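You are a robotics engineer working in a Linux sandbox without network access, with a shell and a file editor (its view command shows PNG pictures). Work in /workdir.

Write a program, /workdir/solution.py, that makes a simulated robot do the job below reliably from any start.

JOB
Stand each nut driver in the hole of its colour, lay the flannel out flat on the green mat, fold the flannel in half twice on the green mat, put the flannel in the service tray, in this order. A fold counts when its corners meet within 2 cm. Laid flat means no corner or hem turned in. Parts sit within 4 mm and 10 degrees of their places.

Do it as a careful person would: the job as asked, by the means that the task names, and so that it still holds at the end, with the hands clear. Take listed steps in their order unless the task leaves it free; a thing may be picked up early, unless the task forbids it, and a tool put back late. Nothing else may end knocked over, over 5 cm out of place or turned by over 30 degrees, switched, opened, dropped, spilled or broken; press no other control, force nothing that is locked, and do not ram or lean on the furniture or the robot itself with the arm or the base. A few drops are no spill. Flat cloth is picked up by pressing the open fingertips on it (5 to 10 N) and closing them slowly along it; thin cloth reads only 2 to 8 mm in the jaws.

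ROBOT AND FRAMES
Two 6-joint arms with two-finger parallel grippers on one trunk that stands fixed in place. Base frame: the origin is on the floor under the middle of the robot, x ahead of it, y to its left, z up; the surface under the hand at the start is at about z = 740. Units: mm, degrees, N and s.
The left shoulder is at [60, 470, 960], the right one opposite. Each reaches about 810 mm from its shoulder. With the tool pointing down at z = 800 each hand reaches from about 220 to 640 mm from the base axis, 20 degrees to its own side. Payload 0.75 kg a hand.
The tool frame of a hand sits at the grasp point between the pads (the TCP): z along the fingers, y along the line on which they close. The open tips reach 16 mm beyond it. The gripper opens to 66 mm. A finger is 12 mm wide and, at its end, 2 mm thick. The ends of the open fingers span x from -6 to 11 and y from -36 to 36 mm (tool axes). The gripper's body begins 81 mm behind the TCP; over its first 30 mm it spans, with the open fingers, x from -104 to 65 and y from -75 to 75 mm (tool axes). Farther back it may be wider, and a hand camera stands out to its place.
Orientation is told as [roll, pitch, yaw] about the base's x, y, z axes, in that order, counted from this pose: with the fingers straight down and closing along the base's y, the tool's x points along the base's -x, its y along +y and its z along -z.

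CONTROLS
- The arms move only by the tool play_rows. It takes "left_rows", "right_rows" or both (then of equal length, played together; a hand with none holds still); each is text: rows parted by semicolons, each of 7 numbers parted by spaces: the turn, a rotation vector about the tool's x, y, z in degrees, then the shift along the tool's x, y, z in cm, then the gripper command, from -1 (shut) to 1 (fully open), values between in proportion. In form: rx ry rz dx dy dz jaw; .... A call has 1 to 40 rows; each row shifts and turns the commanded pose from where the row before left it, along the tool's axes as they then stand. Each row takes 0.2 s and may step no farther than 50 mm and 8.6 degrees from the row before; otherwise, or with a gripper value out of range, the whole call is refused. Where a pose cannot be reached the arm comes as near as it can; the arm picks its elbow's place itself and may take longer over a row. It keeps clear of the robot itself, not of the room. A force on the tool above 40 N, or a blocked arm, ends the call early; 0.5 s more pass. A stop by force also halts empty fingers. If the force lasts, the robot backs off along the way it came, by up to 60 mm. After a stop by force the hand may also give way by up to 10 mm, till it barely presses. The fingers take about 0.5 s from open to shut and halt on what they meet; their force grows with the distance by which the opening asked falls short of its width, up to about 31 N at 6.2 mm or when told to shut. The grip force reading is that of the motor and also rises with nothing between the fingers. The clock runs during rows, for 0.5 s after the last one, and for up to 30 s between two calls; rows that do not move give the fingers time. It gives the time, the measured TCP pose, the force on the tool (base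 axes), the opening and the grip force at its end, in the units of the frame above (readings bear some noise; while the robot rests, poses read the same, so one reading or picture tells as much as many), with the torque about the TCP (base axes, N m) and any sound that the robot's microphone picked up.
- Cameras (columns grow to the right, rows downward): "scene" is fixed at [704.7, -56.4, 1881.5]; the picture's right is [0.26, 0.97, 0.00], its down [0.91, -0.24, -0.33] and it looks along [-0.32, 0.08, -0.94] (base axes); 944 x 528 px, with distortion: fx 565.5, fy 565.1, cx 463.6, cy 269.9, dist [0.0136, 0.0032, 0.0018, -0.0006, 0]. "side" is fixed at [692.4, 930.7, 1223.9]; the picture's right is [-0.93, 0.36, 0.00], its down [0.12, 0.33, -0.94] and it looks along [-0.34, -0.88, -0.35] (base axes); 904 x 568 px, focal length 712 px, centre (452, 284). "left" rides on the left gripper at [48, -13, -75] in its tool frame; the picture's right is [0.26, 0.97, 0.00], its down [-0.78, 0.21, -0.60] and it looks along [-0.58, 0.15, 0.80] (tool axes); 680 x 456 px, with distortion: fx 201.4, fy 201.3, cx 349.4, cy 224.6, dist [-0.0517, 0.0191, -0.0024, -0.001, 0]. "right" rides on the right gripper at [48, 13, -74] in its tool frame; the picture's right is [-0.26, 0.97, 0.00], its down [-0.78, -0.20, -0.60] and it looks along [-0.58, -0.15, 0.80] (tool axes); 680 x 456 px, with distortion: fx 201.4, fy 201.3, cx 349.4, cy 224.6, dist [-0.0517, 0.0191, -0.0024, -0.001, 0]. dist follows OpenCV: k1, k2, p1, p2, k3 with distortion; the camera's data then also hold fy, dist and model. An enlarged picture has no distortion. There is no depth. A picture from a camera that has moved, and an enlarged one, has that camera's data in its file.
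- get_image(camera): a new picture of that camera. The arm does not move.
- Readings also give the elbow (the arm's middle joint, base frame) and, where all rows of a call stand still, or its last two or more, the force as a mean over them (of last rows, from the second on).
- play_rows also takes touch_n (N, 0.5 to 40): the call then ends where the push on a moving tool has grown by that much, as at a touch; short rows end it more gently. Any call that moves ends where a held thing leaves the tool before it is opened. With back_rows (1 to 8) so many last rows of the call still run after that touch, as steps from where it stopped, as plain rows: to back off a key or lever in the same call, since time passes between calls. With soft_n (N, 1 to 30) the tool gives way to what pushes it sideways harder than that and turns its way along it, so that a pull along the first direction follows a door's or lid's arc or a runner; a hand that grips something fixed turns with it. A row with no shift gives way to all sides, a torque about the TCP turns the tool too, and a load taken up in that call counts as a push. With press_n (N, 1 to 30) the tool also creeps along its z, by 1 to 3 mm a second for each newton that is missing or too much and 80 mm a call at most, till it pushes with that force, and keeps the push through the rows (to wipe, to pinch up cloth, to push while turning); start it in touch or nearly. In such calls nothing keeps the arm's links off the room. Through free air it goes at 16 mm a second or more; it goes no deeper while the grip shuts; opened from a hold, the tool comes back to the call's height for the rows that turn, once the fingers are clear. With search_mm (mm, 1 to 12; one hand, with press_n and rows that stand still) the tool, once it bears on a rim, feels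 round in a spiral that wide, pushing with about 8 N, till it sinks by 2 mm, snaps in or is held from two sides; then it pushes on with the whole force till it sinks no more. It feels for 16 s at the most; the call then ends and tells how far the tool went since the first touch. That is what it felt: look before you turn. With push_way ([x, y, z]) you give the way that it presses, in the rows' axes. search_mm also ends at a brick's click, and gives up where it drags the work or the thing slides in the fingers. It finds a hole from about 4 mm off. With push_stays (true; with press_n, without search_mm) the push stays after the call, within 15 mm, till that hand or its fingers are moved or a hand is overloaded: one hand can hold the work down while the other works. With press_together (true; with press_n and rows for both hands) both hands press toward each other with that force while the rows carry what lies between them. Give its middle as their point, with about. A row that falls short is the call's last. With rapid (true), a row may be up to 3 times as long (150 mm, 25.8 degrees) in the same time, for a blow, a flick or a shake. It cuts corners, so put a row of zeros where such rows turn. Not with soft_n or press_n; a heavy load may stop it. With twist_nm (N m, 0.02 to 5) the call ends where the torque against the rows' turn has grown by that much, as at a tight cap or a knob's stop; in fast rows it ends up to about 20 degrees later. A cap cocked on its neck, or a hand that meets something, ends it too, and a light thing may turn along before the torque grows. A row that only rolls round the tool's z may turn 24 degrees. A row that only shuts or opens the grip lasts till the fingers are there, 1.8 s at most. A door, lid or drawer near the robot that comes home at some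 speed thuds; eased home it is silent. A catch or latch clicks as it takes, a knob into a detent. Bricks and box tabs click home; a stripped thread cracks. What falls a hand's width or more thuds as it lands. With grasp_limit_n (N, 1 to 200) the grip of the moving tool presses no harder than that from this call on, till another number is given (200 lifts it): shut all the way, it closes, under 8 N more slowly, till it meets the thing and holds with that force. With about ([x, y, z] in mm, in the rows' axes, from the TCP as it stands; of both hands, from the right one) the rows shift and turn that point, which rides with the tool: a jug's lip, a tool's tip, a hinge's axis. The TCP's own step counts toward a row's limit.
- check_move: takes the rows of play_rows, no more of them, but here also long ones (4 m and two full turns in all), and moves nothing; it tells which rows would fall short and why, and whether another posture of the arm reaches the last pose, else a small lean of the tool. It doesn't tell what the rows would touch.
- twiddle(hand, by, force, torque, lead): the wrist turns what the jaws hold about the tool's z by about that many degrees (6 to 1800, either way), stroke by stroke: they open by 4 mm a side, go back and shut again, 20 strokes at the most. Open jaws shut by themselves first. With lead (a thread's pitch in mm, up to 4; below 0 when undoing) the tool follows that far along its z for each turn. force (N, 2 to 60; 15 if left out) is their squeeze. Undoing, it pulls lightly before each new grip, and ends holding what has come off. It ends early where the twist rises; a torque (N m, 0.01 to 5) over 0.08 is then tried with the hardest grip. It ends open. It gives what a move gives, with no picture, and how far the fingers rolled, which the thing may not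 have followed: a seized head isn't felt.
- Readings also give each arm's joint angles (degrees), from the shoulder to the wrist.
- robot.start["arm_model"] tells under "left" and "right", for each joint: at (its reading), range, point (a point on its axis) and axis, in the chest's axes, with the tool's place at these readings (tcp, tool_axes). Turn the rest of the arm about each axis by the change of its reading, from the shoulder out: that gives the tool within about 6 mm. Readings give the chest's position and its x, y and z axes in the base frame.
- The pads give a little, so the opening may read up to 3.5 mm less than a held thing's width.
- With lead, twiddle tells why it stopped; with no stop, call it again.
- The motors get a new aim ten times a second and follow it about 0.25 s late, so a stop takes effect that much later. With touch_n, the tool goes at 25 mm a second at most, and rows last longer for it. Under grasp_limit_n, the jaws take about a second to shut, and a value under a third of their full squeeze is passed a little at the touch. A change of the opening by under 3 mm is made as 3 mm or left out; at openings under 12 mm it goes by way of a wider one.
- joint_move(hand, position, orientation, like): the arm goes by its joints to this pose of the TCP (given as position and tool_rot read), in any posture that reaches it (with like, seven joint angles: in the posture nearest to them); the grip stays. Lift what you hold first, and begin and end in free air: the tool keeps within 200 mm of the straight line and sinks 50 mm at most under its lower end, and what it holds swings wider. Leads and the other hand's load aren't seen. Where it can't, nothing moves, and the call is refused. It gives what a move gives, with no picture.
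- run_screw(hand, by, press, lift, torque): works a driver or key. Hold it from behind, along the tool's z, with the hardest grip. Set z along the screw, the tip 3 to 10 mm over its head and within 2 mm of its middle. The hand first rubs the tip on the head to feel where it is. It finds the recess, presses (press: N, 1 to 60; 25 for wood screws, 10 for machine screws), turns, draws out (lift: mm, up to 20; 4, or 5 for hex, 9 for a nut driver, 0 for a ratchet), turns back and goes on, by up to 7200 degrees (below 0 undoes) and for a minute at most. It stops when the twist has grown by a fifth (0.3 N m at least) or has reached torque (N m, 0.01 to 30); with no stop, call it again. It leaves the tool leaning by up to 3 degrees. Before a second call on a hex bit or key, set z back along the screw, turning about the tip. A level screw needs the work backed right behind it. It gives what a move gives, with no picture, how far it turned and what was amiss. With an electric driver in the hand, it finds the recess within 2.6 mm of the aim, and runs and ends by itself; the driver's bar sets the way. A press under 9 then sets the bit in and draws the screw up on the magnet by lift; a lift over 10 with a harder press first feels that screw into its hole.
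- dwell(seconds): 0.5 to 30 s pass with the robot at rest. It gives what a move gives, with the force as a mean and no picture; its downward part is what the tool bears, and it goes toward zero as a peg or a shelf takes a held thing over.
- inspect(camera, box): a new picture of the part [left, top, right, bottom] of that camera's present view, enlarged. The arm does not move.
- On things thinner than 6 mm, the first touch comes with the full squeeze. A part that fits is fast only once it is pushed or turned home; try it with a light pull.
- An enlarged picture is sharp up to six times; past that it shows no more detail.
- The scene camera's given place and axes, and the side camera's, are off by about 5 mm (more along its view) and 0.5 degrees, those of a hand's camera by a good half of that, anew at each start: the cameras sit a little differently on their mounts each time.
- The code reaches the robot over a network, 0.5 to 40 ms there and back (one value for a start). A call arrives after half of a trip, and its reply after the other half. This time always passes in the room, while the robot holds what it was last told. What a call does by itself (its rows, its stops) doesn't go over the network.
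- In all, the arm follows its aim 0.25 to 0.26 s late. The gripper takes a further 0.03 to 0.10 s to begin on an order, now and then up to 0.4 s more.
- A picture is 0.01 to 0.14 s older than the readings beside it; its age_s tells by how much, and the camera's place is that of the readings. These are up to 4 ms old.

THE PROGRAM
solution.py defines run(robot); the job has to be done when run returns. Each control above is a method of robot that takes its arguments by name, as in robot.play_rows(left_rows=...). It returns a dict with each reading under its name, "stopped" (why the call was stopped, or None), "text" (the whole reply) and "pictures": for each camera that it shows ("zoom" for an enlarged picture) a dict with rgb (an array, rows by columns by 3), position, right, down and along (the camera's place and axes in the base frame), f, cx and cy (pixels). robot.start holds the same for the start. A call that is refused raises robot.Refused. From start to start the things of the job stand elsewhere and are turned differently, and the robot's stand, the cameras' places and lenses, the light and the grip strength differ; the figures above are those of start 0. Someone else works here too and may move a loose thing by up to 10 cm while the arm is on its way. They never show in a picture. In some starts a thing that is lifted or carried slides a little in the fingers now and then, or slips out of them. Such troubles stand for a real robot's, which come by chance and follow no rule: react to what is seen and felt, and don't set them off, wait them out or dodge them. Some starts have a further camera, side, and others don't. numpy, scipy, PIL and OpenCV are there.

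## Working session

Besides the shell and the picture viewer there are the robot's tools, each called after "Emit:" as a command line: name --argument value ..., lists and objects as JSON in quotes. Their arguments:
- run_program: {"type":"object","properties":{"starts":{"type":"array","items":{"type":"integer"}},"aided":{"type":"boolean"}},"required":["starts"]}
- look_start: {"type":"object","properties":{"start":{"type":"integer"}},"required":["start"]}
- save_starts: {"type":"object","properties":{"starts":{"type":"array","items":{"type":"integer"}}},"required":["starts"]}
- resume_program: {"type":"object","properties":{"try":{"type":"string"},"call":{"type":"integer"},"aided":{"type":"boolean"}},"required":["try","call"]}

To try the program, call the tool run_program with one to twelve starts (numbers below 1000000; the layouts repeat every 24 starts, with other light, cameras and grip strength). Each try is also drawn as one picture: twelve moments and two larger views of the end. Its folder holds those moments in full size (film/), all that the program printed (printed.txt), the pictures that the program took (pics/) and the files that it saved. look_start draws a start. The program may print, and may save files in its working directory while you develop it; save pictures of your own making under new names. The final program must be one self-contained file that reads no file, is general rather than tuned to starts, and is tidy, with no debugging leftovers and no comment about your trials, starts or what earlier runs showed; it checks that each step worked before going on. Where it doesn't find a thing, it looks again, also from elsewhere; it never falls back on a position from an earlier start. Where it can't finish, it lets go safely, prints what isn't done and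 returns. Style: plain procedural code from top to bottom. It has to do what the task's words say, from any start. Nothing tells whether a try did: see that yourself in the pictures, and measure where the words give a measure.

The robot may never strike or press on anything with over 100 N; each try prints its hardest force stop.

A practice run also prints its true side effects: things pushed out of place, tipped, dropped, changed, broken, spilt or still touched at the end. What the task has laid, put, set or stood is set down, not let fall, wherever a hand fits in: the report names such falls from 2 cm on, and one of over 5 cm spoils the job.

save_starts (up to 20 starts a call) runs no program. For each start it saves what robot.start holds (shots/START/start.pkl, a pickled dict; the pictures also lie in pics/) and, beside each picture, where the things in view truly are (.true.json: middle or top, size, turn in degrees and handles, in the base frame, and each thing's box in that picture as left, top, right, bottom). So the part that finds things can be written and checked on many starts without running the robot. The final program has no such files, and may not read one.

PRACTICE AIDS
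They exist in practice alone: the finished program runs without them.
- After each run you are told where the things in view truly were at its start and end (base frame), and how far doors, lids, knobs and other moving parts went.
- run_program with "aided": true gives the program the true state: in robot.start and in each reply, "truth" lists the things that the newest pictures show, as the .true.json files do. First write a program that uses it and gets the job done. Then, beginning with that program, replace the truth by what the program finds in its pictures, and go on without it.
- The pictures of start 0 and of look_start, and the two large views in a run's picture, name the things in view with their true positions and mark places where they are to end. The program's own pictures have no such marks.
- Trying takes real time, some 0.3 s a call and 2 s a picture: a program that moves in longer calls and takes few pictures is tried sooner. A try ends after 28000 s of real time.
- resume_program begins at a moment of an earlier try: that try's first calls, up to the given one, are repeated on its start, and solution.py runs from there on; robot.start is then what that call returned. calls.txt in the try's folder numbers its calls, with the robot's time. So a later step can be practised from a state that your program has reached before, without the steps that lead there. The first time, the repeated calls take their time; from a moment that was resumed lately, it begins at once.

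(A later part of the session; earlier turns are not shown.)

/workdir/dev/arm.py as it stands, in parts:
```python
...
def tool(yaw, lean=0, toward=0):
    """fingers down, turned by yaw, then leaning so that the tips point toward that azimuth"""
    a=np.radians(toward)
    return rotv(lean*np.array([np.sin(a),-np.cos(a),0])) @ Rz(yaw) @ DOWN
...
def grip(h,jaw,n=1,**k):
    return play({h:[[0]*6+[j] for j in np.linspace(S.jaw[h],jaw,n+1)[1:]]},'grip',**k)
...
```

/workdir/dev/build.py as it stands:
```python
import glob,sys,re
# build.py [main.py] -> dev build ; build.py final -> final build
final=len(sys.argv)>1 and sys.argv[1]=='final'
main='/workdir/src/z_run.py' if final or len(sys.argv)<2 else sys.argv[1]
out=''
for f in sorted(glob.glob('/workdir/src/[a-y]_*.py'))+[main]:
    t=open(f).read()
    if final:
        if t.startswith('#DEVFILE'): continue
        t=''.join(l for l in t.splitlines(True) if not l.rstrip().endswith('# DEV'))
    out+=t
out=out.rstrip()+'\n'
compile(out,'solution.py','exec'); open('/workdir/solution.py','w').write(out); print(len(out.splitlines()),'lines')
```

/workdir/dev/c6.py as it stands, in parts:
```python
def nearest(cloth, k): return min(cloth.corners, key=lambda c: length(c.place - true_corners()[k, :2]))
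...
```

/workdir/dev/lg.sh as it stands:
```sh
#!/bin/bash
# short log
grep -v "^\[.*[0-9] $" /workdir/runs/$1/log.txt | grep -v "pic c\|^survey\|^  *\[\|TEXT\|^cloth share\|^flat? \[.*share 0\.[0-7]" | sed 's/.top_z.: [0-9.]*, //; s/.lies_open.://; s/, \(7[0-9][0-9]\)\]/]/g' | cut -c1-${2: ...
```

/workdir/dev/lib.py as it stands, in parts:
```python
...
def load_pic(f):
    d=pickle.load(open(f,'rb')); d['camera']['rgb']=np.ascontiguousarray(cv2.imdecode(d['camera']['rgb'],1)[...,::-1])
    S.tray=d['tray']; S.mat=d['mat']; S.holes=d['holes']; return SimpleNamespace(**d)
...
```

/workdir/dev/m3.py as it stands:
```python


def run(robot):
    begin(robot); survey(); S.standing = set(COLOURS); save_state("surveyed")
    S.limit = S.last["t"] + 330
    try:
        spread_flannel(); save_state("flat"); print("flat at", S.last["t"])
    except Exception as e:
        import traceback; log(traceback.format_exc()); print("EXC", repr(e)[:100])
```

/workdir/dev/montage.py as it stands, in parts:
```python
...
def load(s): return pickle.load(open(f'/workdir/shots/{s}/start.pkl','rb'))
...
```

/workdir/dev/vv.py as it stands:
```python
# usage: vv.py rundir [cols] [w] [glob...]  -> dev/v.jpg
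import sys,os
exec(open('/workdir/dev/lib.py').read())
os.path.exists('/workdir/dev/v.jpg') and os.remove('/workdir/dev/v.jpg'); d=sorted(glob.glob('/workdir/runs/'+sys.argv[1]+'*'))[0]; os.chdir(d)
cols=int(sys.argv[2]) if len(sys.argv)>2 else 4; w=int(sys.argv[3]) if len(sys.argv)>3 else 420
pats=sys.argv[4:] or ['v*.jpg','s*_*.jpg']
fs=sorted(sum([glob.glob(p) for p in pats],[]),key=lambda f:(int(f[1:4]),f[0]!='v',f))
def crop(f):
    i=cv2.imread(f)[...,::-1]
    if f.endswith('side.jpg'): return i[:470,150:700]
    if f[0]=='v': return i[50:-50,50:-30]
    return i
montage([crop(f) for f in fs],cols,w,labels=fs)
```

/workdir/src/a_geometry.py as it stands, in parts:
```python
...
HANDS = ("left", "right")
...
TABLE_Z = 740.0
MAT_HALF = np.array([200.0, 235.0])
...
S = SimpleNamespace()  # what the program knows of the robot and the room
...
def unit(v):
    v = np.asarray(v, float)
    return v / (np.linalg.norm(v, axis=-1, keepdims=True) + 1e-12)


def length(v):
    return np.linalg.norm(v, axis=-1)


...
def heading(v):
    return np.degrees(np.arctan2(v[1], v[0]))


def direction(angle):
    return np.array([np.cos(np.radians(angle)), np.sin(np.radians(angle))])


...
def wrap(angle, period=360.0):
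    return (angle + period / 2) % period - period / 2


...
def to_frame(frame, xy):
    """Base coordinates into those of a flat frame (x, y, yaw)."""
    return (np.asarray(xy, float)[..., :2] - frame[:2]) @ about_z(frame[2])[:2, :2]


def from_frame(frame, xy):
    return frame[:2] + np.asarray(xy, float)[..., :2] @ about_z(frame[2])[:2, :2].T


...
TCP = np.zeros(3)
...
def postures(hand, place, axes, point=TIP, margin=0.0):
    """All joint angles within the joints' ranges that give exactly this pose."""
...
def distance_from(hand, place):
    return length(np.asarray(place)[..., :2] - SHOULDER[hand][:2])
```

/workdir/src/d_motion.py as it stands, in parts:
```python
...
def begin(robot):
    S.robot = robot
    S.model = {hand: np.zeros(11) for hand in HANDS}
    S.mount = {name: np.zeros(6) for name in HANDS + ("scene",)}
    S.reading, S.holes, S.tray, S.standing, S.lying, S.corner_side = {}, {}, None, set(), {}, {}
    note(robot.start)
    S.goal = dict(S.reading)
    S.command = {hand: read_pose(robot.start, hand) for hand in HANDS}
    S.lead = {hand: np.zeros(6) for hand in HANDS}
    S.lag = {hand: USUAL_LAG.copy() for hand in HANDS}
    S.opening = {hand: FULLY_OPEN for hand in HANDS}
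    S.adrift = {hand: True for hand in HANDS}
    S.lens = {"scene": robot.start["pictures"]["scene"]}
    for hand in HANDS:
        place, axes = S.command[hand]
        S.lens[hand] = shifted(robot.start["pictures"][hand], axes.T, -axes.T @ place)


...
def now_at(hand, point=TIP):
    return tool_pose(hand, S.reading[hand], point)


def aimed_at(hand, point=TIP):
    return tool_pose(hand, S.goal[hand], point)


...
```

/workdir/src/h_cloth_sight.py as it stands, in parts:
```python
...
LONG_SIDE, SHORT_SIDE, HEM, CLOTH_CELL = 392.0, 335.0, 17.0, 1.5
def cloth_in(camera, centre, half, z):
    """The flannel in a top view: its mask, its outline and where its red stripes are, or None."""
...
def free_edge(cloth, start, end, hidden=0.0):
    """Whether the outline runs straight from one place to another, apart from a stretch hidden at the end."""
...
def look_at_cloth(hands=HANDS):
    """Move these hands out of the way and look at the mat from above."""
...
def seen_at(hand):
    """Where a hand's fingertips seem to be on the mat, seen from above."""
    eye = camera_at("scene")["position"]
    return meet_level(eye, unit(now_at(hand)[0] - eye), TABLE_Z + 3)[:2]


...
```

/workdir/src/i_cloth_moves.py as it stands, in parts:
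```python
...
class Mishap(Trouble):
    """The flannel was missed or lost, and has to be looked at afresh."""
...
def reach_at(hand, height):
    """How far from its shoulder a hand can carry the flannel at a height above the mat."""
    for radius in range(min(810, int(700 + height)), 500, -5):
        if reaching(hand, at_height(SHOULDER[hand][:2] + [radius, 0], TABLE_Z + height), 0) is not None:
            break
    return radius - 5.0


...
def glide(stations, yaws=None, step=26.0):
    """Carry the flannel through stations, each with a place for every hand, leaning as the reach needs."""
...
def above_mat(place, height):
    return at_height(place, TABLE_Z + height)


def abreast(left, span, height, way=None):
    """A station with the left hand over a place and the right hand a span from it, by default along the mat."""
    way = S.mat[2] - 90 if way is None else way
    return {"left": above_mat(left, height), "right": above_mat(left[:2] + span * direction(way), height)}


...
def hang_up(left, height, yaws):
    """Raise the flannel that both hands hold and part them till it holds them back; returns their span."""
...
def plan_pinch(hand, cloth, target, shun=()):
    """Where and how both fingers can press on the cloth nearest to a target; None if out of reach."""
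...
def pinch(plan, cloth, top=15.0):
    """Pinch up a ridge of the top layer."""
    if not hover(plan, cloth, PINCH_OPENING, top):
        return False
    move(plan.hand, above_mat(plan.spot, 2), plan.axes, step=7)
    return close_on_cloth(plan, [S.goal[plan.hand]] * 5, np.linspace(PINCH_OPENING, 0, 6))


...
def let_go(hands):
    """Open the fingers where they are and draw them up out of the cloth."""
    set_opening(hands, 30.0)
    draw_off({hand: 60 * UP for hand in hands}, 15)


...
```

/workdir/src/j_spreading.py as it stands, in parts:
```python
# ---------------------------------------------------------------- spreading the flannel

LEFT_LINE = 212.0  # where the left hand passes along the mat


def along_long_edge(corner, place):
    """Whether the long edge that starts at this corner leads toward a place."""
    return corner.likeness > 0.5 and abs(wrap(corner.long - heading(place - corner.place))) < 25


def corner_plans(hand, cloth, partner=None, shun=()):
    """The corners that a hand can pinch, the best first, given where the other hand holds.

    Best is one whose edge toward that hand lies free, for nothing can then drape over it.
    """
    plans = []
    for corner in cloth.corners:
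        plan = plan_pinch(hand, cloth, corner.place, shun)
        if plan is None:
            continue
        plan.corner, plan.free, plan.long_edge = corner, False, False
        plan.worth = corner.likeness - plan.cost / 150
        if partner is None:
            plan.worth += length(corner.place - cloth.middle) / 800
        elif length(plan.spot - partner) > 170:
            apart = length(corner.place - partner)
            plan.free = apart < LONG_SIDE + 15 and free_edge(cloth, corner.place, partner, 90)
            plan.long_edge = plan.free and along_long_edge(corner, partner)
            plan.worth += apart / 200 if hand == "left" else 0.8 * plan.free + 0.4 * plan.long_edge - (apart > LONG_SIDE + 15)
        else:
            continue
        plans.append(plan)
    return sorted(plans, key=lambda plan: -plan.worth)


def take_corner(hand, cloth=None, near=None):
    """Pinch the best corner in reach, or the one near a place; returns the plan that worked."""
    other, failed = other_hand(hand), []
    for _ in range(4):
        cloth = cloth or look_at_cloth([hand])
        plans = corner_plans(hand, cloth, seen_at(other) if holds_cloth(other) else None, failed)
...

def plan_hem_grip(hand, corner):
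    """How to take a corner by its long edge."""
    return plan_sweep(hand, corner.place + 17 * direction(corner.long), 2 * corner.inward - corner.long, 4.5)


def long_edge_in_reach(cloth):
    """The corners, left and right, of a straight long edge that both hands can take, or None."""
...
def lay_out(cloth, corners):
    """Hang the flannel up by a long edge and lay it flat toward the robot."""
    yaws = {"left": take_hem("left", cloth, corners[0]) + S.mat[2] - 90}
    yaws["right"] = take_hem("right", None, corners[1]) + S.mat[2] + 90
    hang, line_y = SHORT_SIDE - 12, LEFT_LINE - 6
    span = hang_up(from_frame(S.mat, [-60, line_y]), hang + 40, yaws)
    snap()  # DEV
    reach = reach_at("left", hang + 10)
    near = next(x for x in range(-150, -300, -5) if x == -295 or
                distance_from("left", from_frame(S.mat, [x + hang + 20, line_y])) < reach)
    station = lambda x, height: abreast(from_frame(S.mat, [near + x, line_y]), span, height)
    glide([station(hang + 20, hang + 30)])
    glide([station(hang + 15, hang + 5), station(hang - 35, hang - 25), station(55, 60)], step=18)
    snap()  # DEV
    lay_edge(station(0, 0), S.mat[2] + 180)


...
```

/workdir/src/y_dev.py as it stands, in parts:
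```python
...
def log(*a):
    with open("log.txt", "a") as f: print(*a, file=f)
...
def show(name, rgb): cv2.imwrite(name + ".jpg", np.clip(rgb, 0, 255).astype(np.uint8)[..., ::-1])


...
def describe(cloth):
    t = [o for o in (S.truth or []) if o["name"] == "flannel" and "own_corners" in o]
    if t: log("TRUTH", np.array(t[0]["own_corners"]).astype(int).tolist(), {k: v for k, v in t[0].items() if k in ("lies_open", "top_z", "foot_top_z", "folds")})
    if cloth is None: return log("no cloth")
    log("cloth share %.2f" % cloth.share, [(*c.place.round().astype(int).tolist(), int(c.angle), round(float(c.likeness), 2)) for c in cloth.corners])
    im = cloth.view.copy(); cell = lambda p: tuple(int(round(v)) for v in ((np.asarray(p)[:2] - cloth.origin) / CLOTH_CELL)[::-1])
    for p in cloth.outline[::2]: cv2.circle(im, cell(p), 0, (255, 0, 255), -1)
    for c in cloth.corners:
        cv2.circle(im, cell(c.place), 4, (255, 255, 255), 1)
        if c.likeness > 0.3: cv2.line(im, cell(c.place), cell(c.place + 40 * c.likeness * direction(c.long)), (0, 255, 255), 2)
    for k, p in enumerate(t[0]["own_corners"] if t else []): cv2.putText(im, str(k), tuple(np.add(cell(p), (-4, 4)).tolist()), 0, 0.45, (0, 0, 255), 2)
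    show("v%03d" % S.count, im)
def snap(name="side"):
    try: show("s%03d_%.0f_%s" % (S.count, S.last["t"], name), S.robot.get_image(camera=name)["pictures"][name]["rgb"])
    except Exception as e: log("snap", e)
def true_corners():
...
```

```bash
cd /workdir; cat > dev/ms.sh <<'EOF'
#!/bin/bash
# ms.sh RUNNO cols w starts... : one-line logs + stacked montage
r=$1; c=$2; w=$3; shift 3
for s in "$@"; do echo "== $s"; /workdir/dev/lg.sh ${r}_start$s 150 | grep -v "^grip\|TRUTH\|HELD .* True\|^  \|Trace\|^shades\|surveyed\|^lay edge\|held thing" | sed 's/likeness //; s/free //; s/long //; s/False/F/g; s/True/T/g; s/\(\.[0-9]\)[0-9]\{3,\}/\1/g; s/^\(\[ *[0-9]* *[0-9.]*\]\).*g[0-9]* /\1 /; s/^take //; s/STATE //' | tr '\n' ';'; echo; python3 /workdir/dev/vv.py ${r}_start$s $c $w $PATS; cp /workdir/dev/v.jpg /workdir/dev/v_$s.jpg; done
python3 - "$@" <<'EOP'
import cv2,numpy as np,sys
cv2.imwrite('/workdir/dev/v.jpg',np.vstack([np.pad(cv2.imread('/workdir/dev/v_%s.jpg'%s),((0,4),(0,0),(0,0)),constant_values=255) for s in sys.argv[1:]]))
EOP
EOF
chmod +x dev/ms.sh; set -f; PATS='v*.jpg' dev/ms.sh 025 9 215 0 3 7 10 14
```

```text
== 0
round0 t 69.5;right [ 304.3 -165.2] 0.95 F F;left [362.   20.4] 0.92 F F;HELD pinch F 0.0;left [356.7  23. ] 0.95 F F;SPAN 451.9;draw in [559.1  83.9] 180.3 run 250.0 250.0;right [ 507.7 -101.4] 0.85 T F;SPAN 272.3;draw in [590.  -83.9] 180.3 run 332.0 332.0;right [ 257.4 -388.2] 0.39 F F;[ 355  201.7] stopped in row 5 (right;SPAN 298.5;draw in [589.9 -59.9] 180.3 run 332.0 332.0;right [ 243.5 -375.6] 0.30 F F;[ 442  238.6] stopped in row 3 (right hand): the held th;HELD pinch F 0.0;right [ 242.7 -366.6] 0.30 F F;SPAN 310.7;round1 t 281.5;right [ 639.4 -220.2] 0.41 F F;left [358.2  -1.2] 0.97 F F;SPAN 452.4;draw in [559.1  83.9] 180.3 run 250.0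 250.0;right [ 470. -157.] 0.00 T F;SPAN 282.4;draw in [589.9 -71.9] 180.3 run 332.0 332.0;right [ 212.8 -387.2] 0.91 T T;SPAN 309.1;round2 t 408.4;<run_path>.Trouble: the flannel could not be laid flat;;
== 3
round0 t 68.2;right [ 470.8 -194.6] 1.00 F F;left [467.6  80.8] 0.95 F F;HELD pinch F 0.0;left [468.   79.5] 0.91 F F;SPAN 458.1;draw in [603.6 130.9] 179.6 run 250.0 250.0;right [547.7 -41.1] 0.93 T F;SPAN 260.1;draw in [592.1 -97. ] 134.6 run 332.0 174.5;right [578.6 -74.3] 1.00 T T;SPAN 341.1;round1 t 233.0;left [465.1 124.5] 0.61 F F;HELD pinch F 0.0;left [462.  125.4] 0.50 F F;HELD pinch F 0.0;left [463.8 123. ] 0.44 F F;right [ 350.9 -197.9] 1.00 T T;SPAN 306.8;round2 t 327.9;right [ 510.4 -227.6] 0.89 F F;left [538.2  65.9] 0.33 F F;SPAN 416.8;draw in [593.5 119. ] 179.6 run 250.0 250.0;right [ 533.5 -117.7] 0.51 T T;[ 735  403.2] stopped in row 6 (right hand): th;SPAN 341.3;round3 t 431.1;<run_path>.Trouble: the flannel could not be laid flat;;
== 7
round0 t 69.7;right [ 503.9 -267.2] 0.84 F F;left [569.4   6.4] 0.34 F F;SPAN 384.9;round1 t 138.9;right [ 494.6 -224.4] 1.00 F F;left [410.5  64.8] 0.73 F F;SPAN 451.6;draw in [648.2  37.1] 180.2 run 250.0 250.0;right [ 574.2 -133.9] 0.96 T F;HELD pinch F 0.0;right [ 576.4 -126.2] 0.82 T F;HELD pinch F 0.0;right [ 578.2 -103.7] 0.85 T F;SPAN 234.3;draw in [518.4   0.4] 225.2 run 332.0 332.0;right [ 417.8 -396.8] 0.57 T T;[ 539  277.6] stopped in row 5 (right hand);SPAN 213.0;round2 t 303.2;right [372.3 -91.5] 0.44 F F;[ 595  312.9] stopped in row 6 (right hand): the h;left [391.4  43. ] 0.39 F F;SPAN 453.4;draw in [658.2  37.1] 180.2 run 250.0 250.0;right [ 576.2 -215.4] 1.00 F F;HELD pinch F 0.0;right [ 594.9 -129.4] 0.95 T F;SPAN 287.7;draw in [498.3  24.3] 225.2 run 332.0 332.0;right [ 474.2 -423. ] 0.23 T F;SPAN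 323.3;draw in [498.3  24.3] 225.2 run 332.0 303.3;right [ 505.2 -448.7] 0.23 T F;SPAN 361.2;round3 t 488.2;<run_path>.Trouble: the flannel could not be laid flat;;
== 10
round0 t 80.5;right [ 402.9 -456.2] 0.86 F F;left [ 333.7 -139.7] 0.93 F F;HELD pinch F 0.0;left [ 335.5 -140.6] 0.90 F F;HELD pinch F 0.0;left [ 339.5 -139.4] 0.92 F F;HELD pinch F 0.0;left [ 338.2 -139.2] 0.94 F F;SPAN 461.2;draw in [ 531.  -166.1] 195.0 run 250.0 60.0;right [ 543.3 -507.5] 0.36 F F;SPAN 454.3;draw in [ 541.  -166.1] 180.0 run 250.0 240.0;no cloth;<run_path>.Trouble: the flannel is not to be seen;;
== 14
round0 t 68.6;right [210.2  -1.2] 1.00 F F;left [342.8 159.3] 0.50 F F;SPAN 456.1;draw in [514.3 232. ] 179.8 run 250.0 250.0;right [493.  -61.5] 1.00 T T;SPAN 414.6;draw in [514.2 208. ] 179.8 run 250.0 250.0;right [ 204.  -158.1] 0.47 T F;SPAN 385.8;round1 t 231.2;left [571.1 180.7] 0.64 F F;right [ 583.2 -203.9] 1.00 T T;SPAN 383.4;round2 t 289.7;right [320.5 -70.9] 1.00 F F;left [228.2 114. ] 0.26 F F;SPAN 450.2;draw in [514.3 232. ] 179.8 run 250.0 250.0;right [ 214.7 -124.2] 0.58 T T;SPAN 456.3;draw in [514.3 232. ] 179.8 run 250.0 250.0;right [ 249.9 -140.8] 0.00 T F;[ 868  414.8] stopped in row 4 (right hand): the held;HELD pinch F 0.0;right [ 244.6 -135.5] 0.00 T F;SPAN 408.1;draw in [514.2 208. ] 179.8 run 250.0 250.0;right [361.3 -56.7] 0.43 F F;HELD pinch F 0.0;right [ 212.  -121.5] 0.00 T F;SPAN 346.2;round3 t 522.6;<run_path>.Trouble: the flannel could not be laid flat;;
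```

View /workdir/dev/v.jpg

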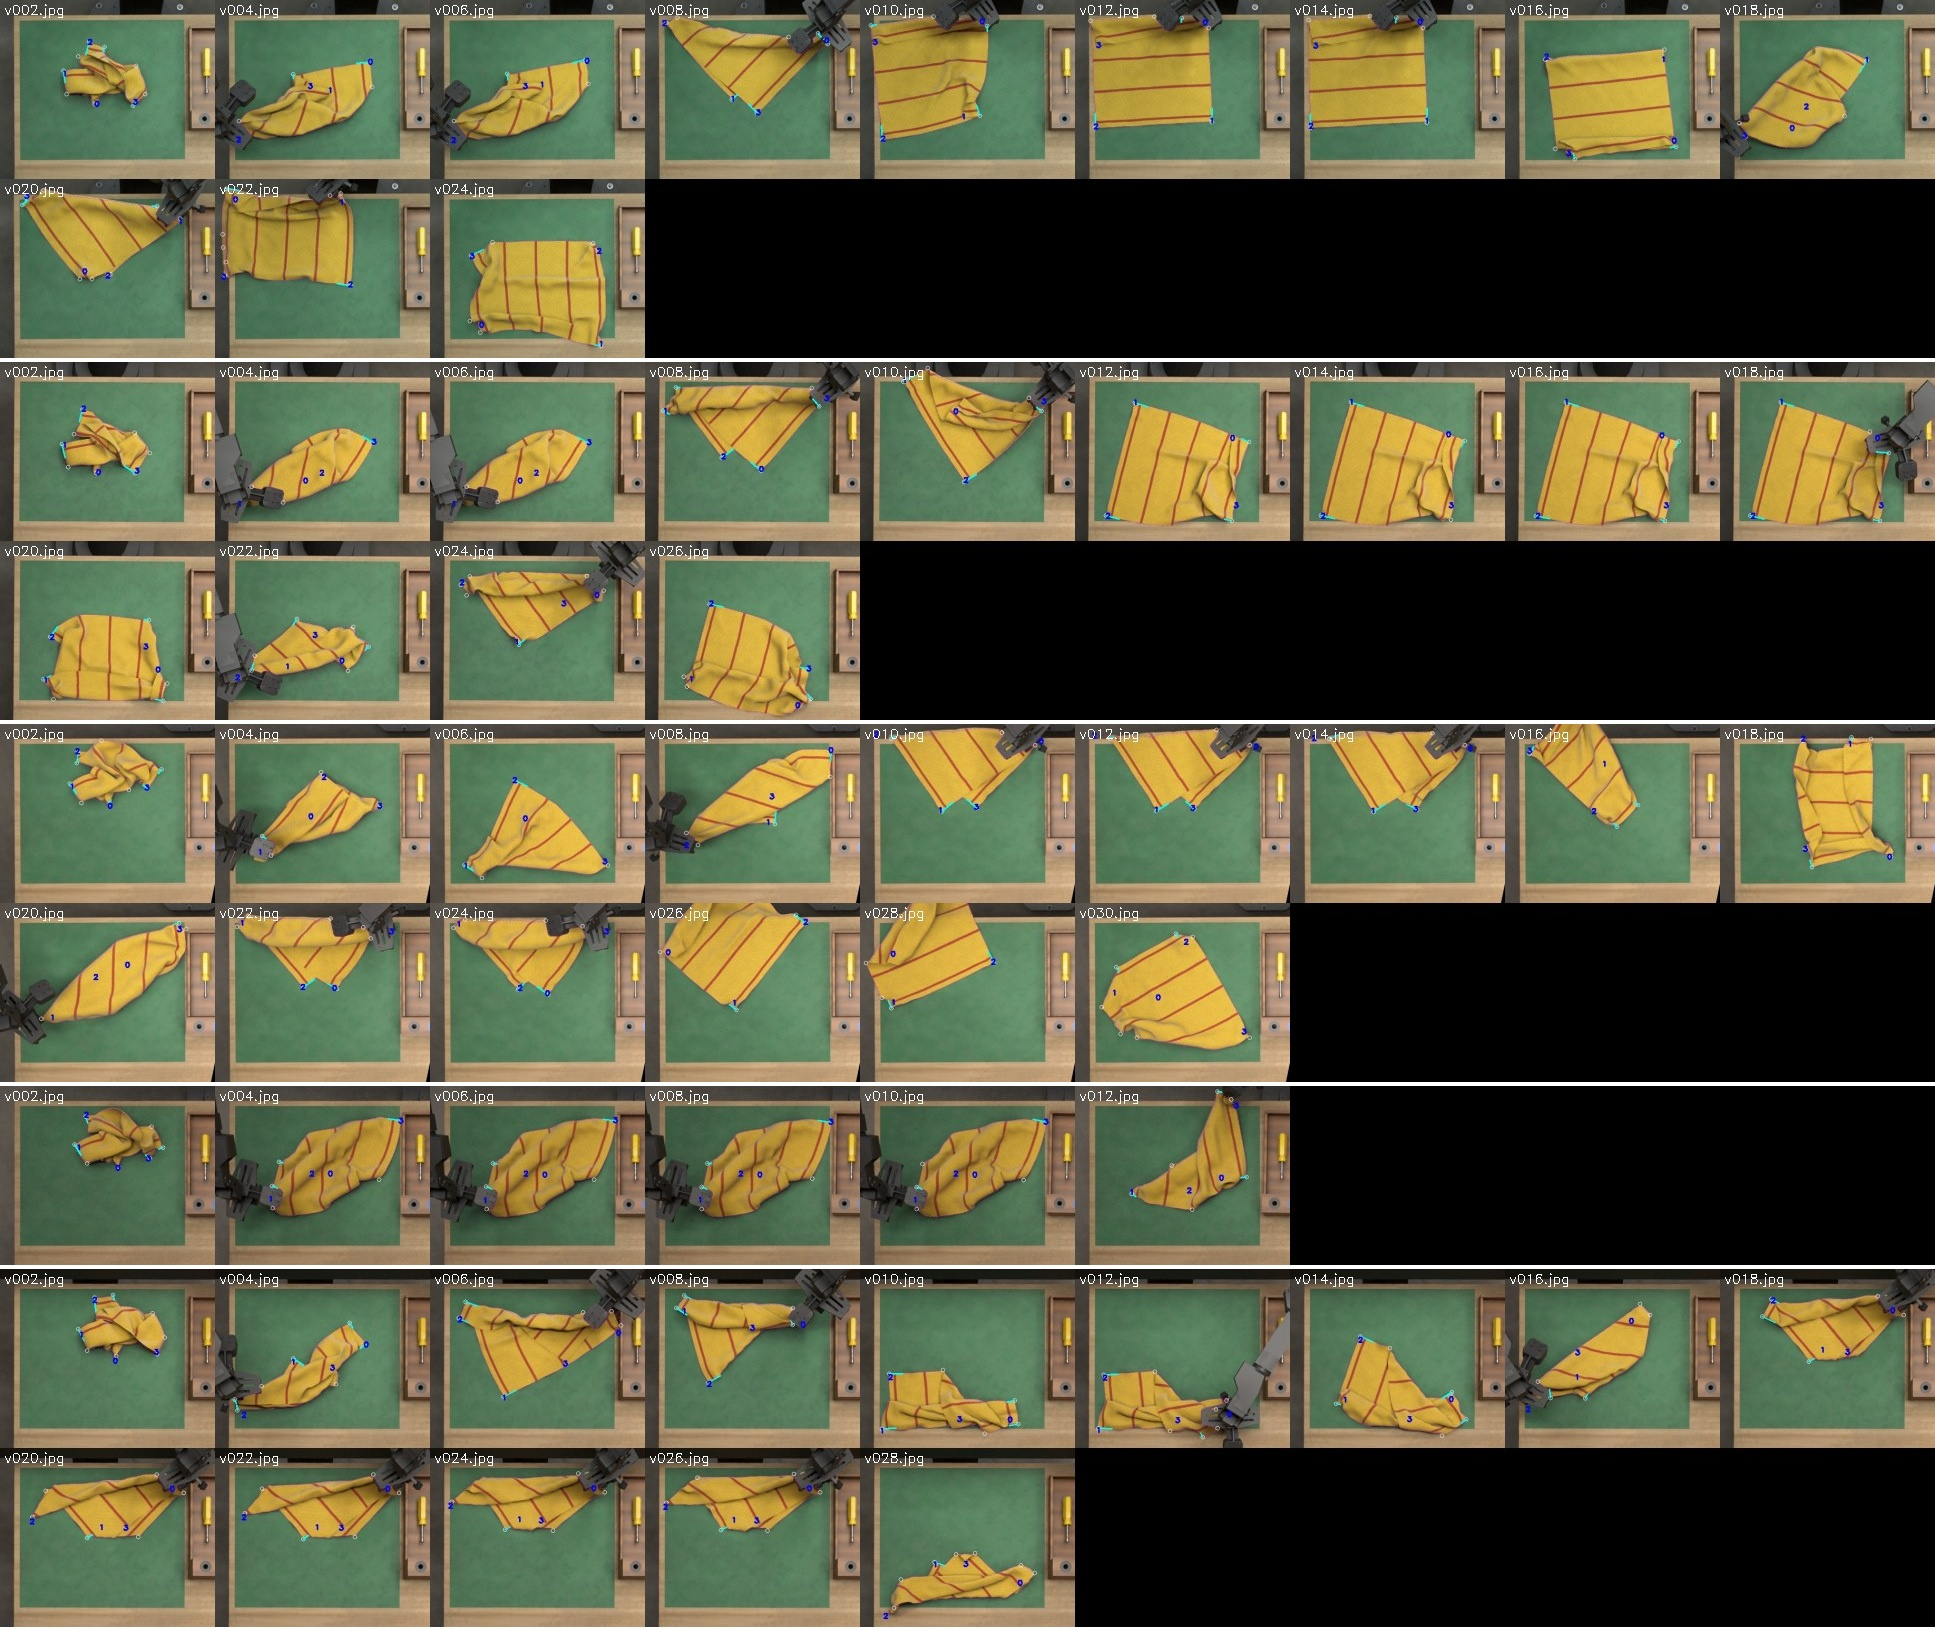

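```bash
cd /workdir
python3 - <<'EOF'
import re,numpy as np,glob
for f in sorted(glob.glob('/workdir/runs/025_start*/log.txt')):
    L=open(f).read().split('\n')
    for i,l in enumerate(L):
        if l.startswith('SPAN'):
            out=[]
            for k in L[max(0,i-7):i]:
                m=re.findall(r'\| [lr] \[([^\]]*)\] e\[([^\]]*)\]',k)
                if len(m)==2:
                    p=[np.array(x[0].split(),float) for x in m]; e=[np.array(x[1].split(),float) for x in m]
                    sp=np.linalg.norm(p[0]-p[1]); out.append("%.0f:%.0f"%(sp,np.linalg.norm(p[0]-e[0]-p[1]+e[1])-sp))
            print(f[22:26].strip('/'),' '.join(out))
EOF
```

```text
t0/l 388:-0 402:-1 414:0 426:1 438:1 452:1
t0/l 237:-2 250:-2 261:-0 268:6 272:15
t0/l 259:-3 272:-4 284:-3 294:-0 299:9
t0/l 273:-2 287:-3 298:-1 306:5 311:12
t0/l 378:-1 390:-0 403:-0 417:-0 429:-0 442:0 452:3
t0/l 269:-3 277:2 282:9
t0/l 270:-2 280:1 292:2 303:4 309:10
t10 398:3 412:2 425:2 438:2 450:3 461:5
t10 378:-0 391:-1 403:0 417:-1 430:-0 442:0 454:1
t14 388:2 400:3 414:3 425:4 437:5 447:8 456:12
t14 344:-0 358:-1 370:-1 383:-1 395:1 407:2 415:7
t14 332:2 345:2 359:2 370:3 379:8 386:14
t14 315:3 327:4 341:3 353:4 365:5 375:8 383:12
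t14 391:-2 403:-1 415:0 427:2 439:2 450:4
t14 385:0 398:1 411:1 424:1 436:2 446:5 456:8
t14 343:-0 355:0 368:1 380:2 391:3 401:7 408:13
t14 305:-2 319:-2 327:2 336:6 346:9
t3/l 381:1 395:-0 408:-0 421:0 434:0 447:0 458:2
t3/l 234:1 245:3 254:7 260:14
t3/l 273:4 286:3 300:2 309:6 321:7 333:8 341:13
t3/l 269:-1 280:1 291:3 302:5 307:13
t3/l 350:1 363:1 374:3 386:4 399:4 409:7 417:12
t3/l 275:2 288:2 301:2 313:3 325:4 335:7 341:13
t7/l 317:2 330:2 343:2 355:3 366:5 376:8 385:13
t7/l 426:0 439:0 452:1
t7/l 226:9 234:14
t7/l 213:22
t7/l 426:2 440:1 453:1
t7/l 232:3 247:1 262:-1 273:1 283:4 288:12
t7/l 267:-0 282:-2 296:-2 307:-1 316:2 323:9
t7/l 292:-1 305:-2 318:-1 331:-1 343:0 353:3 361:7
```

```bash
cd /workdir && cp src/j_spreading.py dev/old_j1.py && python3 - <<'EOF'
p='/workdir/src/j_spreading.py'; t=open(p).read()
b=t.index("def plan_hem_grip(")
t='''# ---------------------------------------------------------------- spreading the flannel
# Hung from a point on one long edge, the flannel has a corner of the other long edge lowest. Stretched
# between these two, it has the second corner of that edge lowest, with nothing draped over the edge.

LEFT_LINE = 206.0  # where the left hand passes along the mat


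def along_long_edge(corner, place):
    """Whether the long edge that starts at this corner leads toward a place."""
    return corner.likeness > 0.5 and abs(wrap(corner.long - heading(place - corner.place))) < 25


def best_pinch(hand, cloth, spots, failed):
    """The best plan for pinching one of these spots, each with its place and worth, or None."""
    plans = []
    for spot in spots:
        plan = plan_pinch(hand, cloth, spot.place, failed)
        if plan:
            plan.target, plan.worth = spot, spot.worth - plan.cost / 150
            plans.append(plan)
    return max(plans, key=lambda plan: plan.worth, default=None)


def rated(corner, worth):
    return SimpleNamespace(**vars(corner), worth=worth)


def any_corners(cloth):
    return [rated(corner, corner.likeness + length(corner.place - cloth.middle) / 800) for corner in cloth.corners]


def edge_spots(cloth):
    """Spots on a long edge about a hand's width from a corner, each with the length that would hang from it."""
    spots = []
    for corner in (corner for corner in cloth.corners if corner.likeness > 0.7):
        side, first = int(np.sign(wrap(corner.inward - corner.long))), np.argmin(length(cloth.outline - corner.place))
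        edge = cloth.outline[(first + side * np.arange(76)) % len(cloth.outline)]
        straight = unit(edge[13:] - edge[5:-8]) @ direction(corner.long) > 0.8
        run = 2 * np.argmin(np.r_[straight, False]) + 4
        if run > 80:
            spots.append(SimpleNamespace(place=edge[run // 2], inward=corner.long + 50 * side, long=corner.long, likeness=1.0,
                                         hang=length([SHORT_SIDE - 15, LONG_SIDE - run]), worth=corner.likeness + run / 200))
    return spots


def trailing_corners(cloth):
    """The corners far from the right hand, the farthest rated best."""
    apart = [length(corner.place - seen_at("right")) for corner in cloth.corners]
    return [rated(corner, corner.likeness + far / 80) for corner, far in zip(cloth.corners, apart) if far > max(apart) - 50]


def partner_corners(cloth, place, hidden=90.0):
    """The corners that a free long edge seems to join with a place."""
    return [rated(corner, corner.likeness + length(corner.place - place) / 200) for corner in cloth.corners
            if 270 < length(corner.place - place) < LONG_SIDE + 25 and free_edge(cloth, corner.place, place, hidden)
            and (corner.likeness < 0.6 or along_long_edge(corner, place))]


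def take(hand, find, cloth=None):
    """Pinch the best of the spots that `find` sees on the flannel; returns that spot."""
    failed = []
    for _ in range(5):
        cloth = cloth or look_at_cloth([hand])
        plan = best_pinch(hand, cloth, find(cloth), failed)
        if plan is None:
            break
        log("take", hand, plan.target.place, "likeness %.2f" % plan.target.likeness, find.__name__[:4])  # DEV
        if pinch(plan, cloth, 75.0 if cloth.share < 0.35 else 35.0):
            S.grip[hand] = SimpleNamespace(inward=plan.target.inward - plan.yaw, long=plan.target.long - plan.yaw)
            return plan.target
        cloth, failed = None, failed + [plan.yaw]
    raise Mishap("the %s hand found nothing to take" % hand)


def handover_spot():
    """A spot toward the mat's near left corner that the left hand reaches with ease."""
    spots = from_frame(S.mat, np.linspace([-60, 140], [-170, 215], 23))
    return spots[np.argmin(np.abs(distance_from("left", spots) - 570) + 5 * (290 - spots[:, 0]).clip(0))]


def trail_out(tip, hang, good):
    """Hang the flannel from the right hand and drag it away from a spot till its lowest corner lies well there."""
    way = from_frame(S.mat, [140, -215]) - tip
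    for twist in (0, 180, 90, -90):
        run = min(hang - 40, length(way))
        stations = [(-45, hang + 25), (55, hang - 25), (run, max(50.0, 1.4 * (hang - run)))]
        stations = [{"right": above_mat(tip + s * unit(way), height)} for s, height in stations]
        glide([{"right": above_mat(aimed_at("right")[0], 200)}, stations[0]], {"right": heading(-way) - S.grip["right"].inward + twist})
        snap()  # DEV
        glide(stations[1:])
        cloth = look_at_cloth(["left"])
        if good(cloth):
            break
        hang = np.clip(length(cloth.outline - seen_at("right")).max() + 25 + 0.2 * (aimed_at("right")[0][2] - TABLE_Z), 300, 490)
    return cloth


def tip_in_reach(cloth):
    plan = best_pinch("left", cloth, trailing_corners(cloth), ())
    return plan and plan.target.likeness > 0.7


def ears(cloth):
    return partner_corners(cloth, seen_at("left"))


def farthest_left(height, side=LEFT_LINE):
    """How far along the mat the left hand can carry the flannel at a height."""
    xs = np.arange(-200.0, 241.0, 4.0)
    reached = distance_from("left", from_frame(S.mat, np.c_[xs, np.full(len(xs), side)])) < reach_at("left", height)
    return xs[reached].max(initial=xs[0])


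def slanted(left_x, right_x, span, height, side=LEFT_LINE):
    """A station with the hands a span apart, each at its own distance along the mat."""
    slant = np.degrees(np.arcsin(np.clip((right_x - left_x) / span, -0.6, 0.6)))
    return abreast(from_frame(S.mat, [left_x, side]), span, height, S.mat[2] - 90 + slant)


def draw_in(span):
    """Lay the stretched flannel down toward the robot till its lowest corner lies well for the right hand."""
    near, hang = max(-140.0, 265 - S.mat[0]), 295.0
    for _ in range(3):
        run = hang - 45
        left = min(run, farthest_left(hang + 60) - near)
        right = left + (run - left) / 0.58
        stations = [slanted(near + share * left, near + share * right, span, height)
                    for share, height in ((0.3, hang + 70), (1, hang + 60), (1, hang + 25), (0.7, hang - 15), (0, 75))]
        glide(stations[:3])
        glide(stations[3:], step=20)
        cloth = look_at_cloth([])
        plan = best_pinch("right", cloth, ears(cloth), ())
        if plan and plan.target.likeness > 0.7:
            break
        hang = np.clip(to_frame(S.mat, cloth.outline)[:, 0].max() - near + 65, 240, 340)
    let_go(["right"])


def lay_away(span):
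    """Lay the flannel that hangs by a long edge down away from the robot, so that its free edge lies nearest."""
    hang, (near, side) = SHORT_SIDE - 20, to_frame(S.mat, handover_spot())
    near, side = max(min(near, -110), 285 - S.mat[0]), np.clip(side, 180, 192)
    left = min(230.0, farthest_left(130, side) - near)
    stations = [slanted(near + share * left, near + share * min(230, left + 60), span, height, side)
                for share, height in ((-0.12, hang + 45), (-0.12, hang + 20), (0.2, hang - 18), (1, hang + 25 - left))]
    glide(stations, step=18)
    let_go(HANDS)


def stretch(along):
    """Hang the flannel between the hands, each turned so that this line of its grip points to the other."""
    yaws = {hand: S.mat[2] + way - getattr(S.grip[hand], along) for hand, way in zip(HANDS, (-90, 90))}
    span = hang_up(from_frame(S.mat, [-90, LEFT_LINE - 10]), 390, yaws)
    snap()  # DEV
    return span


def long_edge_starts(cloth):
    """The corners for the left hand from which a free long edge leads to one that the right hand can pinch."""
    starts = []
    for corner in cloth.corners:
        ends = [end for end in partner_corners(cloth, corner.place, 0) if length(end.place - corner.place) > 325
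                and end.place[1] < corner.place[1] - 120 and (corner.likeness < 0.6 or along_long_edge(corner, end.place))
                and max(corner.likeness, end.likeness) > 0.7]
        plan = best_pinch("right", cloth, ends, ())
        if plan:
            starts.append(rated(corner, corner.likeness + plan.worth))
    return starts


def open_up(cloth):
    """Go through the grips that lead from the way the flannel lies toward a long edge laid out straight."""
    if best_pinch("left", cloth, long_edge_starts(cloth), ()):
        take("left", long_edge_starts, cloth)
    elif best_pinch("right", cloth, edge_spots(cloth), ()):
        hang = take("right", edge_spots, cloth).hang
        take("left", trailing_corners, trail_out(handover_spot(), hang, tip_in_reach))
        draw_in(stretch("inward"))
    else:
        take("right", any_corners, cloth)
        trail_out(from_frame(S.mat, [-100, 110]), 480.0, edge_spots)
        return let_go(["right"])
    take("right", ears)
    lay_away(stretch("long"))


'''+t[b:]
t=t.replace("hang, line_y = SHORT_SIDE - 12, LEFT_LINE - 6","hang, line_y = SHORT_SIDE - 12, LEFT_LINE")
a=t.index("    reach = reach_at(\"left\", hang + 10)"); b=t.index("    station = lambda x, height: abreast(from_frame(S.mat, [near + x, line_y])")
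t=t[:a]+"    near = np.clip(farthest_left(hang + 10) - hang - 20, -225, -145)\n"+t[b:]
t=t.replace("line_y]","LEFT_LINE]").replace("hang, line_y = SHORT_SIDE - 12, LEFT_LINE","hang = SHORT_SIDE - 12")
open(p,'w').write(t)
p='/workdir/src/d_motion.py'; t=open(p).read()
t=t.replace("S.corner_side =","S.grip ="); open(p,'w').write(t)
p='/workdir/src/y_dev.py'; t=open(p).read()
t=t.replace("S.corner_side = {}","S.grip = {}")
t=t.replace('''    try: show("s%03d_%.0f_%s" % (S.count, S.last["t"], name), S.robot.get_image(camera=name)["pictures"][name]["rgb"])
    except Exception as e: log("snap", e)''','''    try: r = S.robot.get_image(camera=name)
    except Exception as e: name = "scene"; r = S.robot.get_image(camera=name)
    show("s%03d_%.0f_%s" % (S.count, S.last["t"], name), r["pictures"][name]["rgb"])
    t = [o for o in (r.get("truth") or []) if o["name"] == "flannel" and "own_corners" in o]
    if t: log("HANG", (max(now_at(h)[0][2] for h in HANDS if S.opening[h] == 0) - np.array(t[0]["own_corners"])[:, 2]).astype(int) if min(S.opening.values()) == 0 else "")''')
open(p,'w').write(t)
EOF
python3 dev/build.py dev/m3.py && cat > dev/t16.py <<'EOF'
exec(open('/workdir/dev/lib.py').read())
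log=lambda *a: None
for run in sys.argv[1:]:
  for dname in sorted(glob.glob(f'/workdir/runs/{run}*')):
    vars(S).update(pickle.load(open(f'{dname}/round0.pkl','rb'))); out=[]
    for f in sorted(glob.glob(dname+'/v*.jpg')):
        n=int(f[-7:-4]); d=load_pic(f'{dname}/c{n:03d}_scenez.pkl')
        if any(d.tool[h][0][2]<960 for h in HANDS): continue
        cloth=cloth_in(d.camera,S.mat[:2],MAT_HALF+130,TABLE_Z+3)
        tc=np.array([o for o in d.truth if o["name"]=="flannel" and "own_corners" in o][0]["own_corners"])[:,:2]
        nm=lambda p:"%d(%d)"%(np.argmin(length(tc-p)),length(tc-p).min())
        S.reading={h:min(postures(h,*d.tool[h],TCP),key=lambda q:abs(q[3])) for h in HANDS}
        pr=long_edge_in_reach(cloth); a=best_pinch("left",cloth,long_edge_starts(cloth),()); e=best_pinch("right",cloth,edge_spots(cloth),())
        out.append("%d:%s"%(n,"SWEEP" if pr else "pair"+nm(a.target.place) if a else "edge"+nm(e.target.place) if e else "-"))
    print(dname[14:],*out)
EOF
cd dev && python3 t16.py 023 025
```

```text
1975 lines
023_start0 2:- 10:- 14:edge2(130) 24:SWEEP
023_start1 2:- 4:edge1(53) 14:- 16:- 22:pair0(0) 30:-
023_start14 2:- 4:- 6:- 26:edge3(53) 32:pair0(47) 38:pair3(21)
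023_start2 2:- 4:- 7:- 9:- 12:- 14:- 16:- 18:- 21:edge3(79) 24:- 27:edge0(126) 30:- 33:- 36:- 38:- 41:-
025_start0 2:- 16:- 24:edge3(123)
025_start10 2:-
025_start14 2:- 10:edge2(128) 14:edge2(77) 28:-
025_start3 2:- 12:pair0(48) 14:pair0(47) 16:pair0(51) 20:- 26:edge2(127)
025_start7 2:- 6:edge0(96) 18:- 30:-
```

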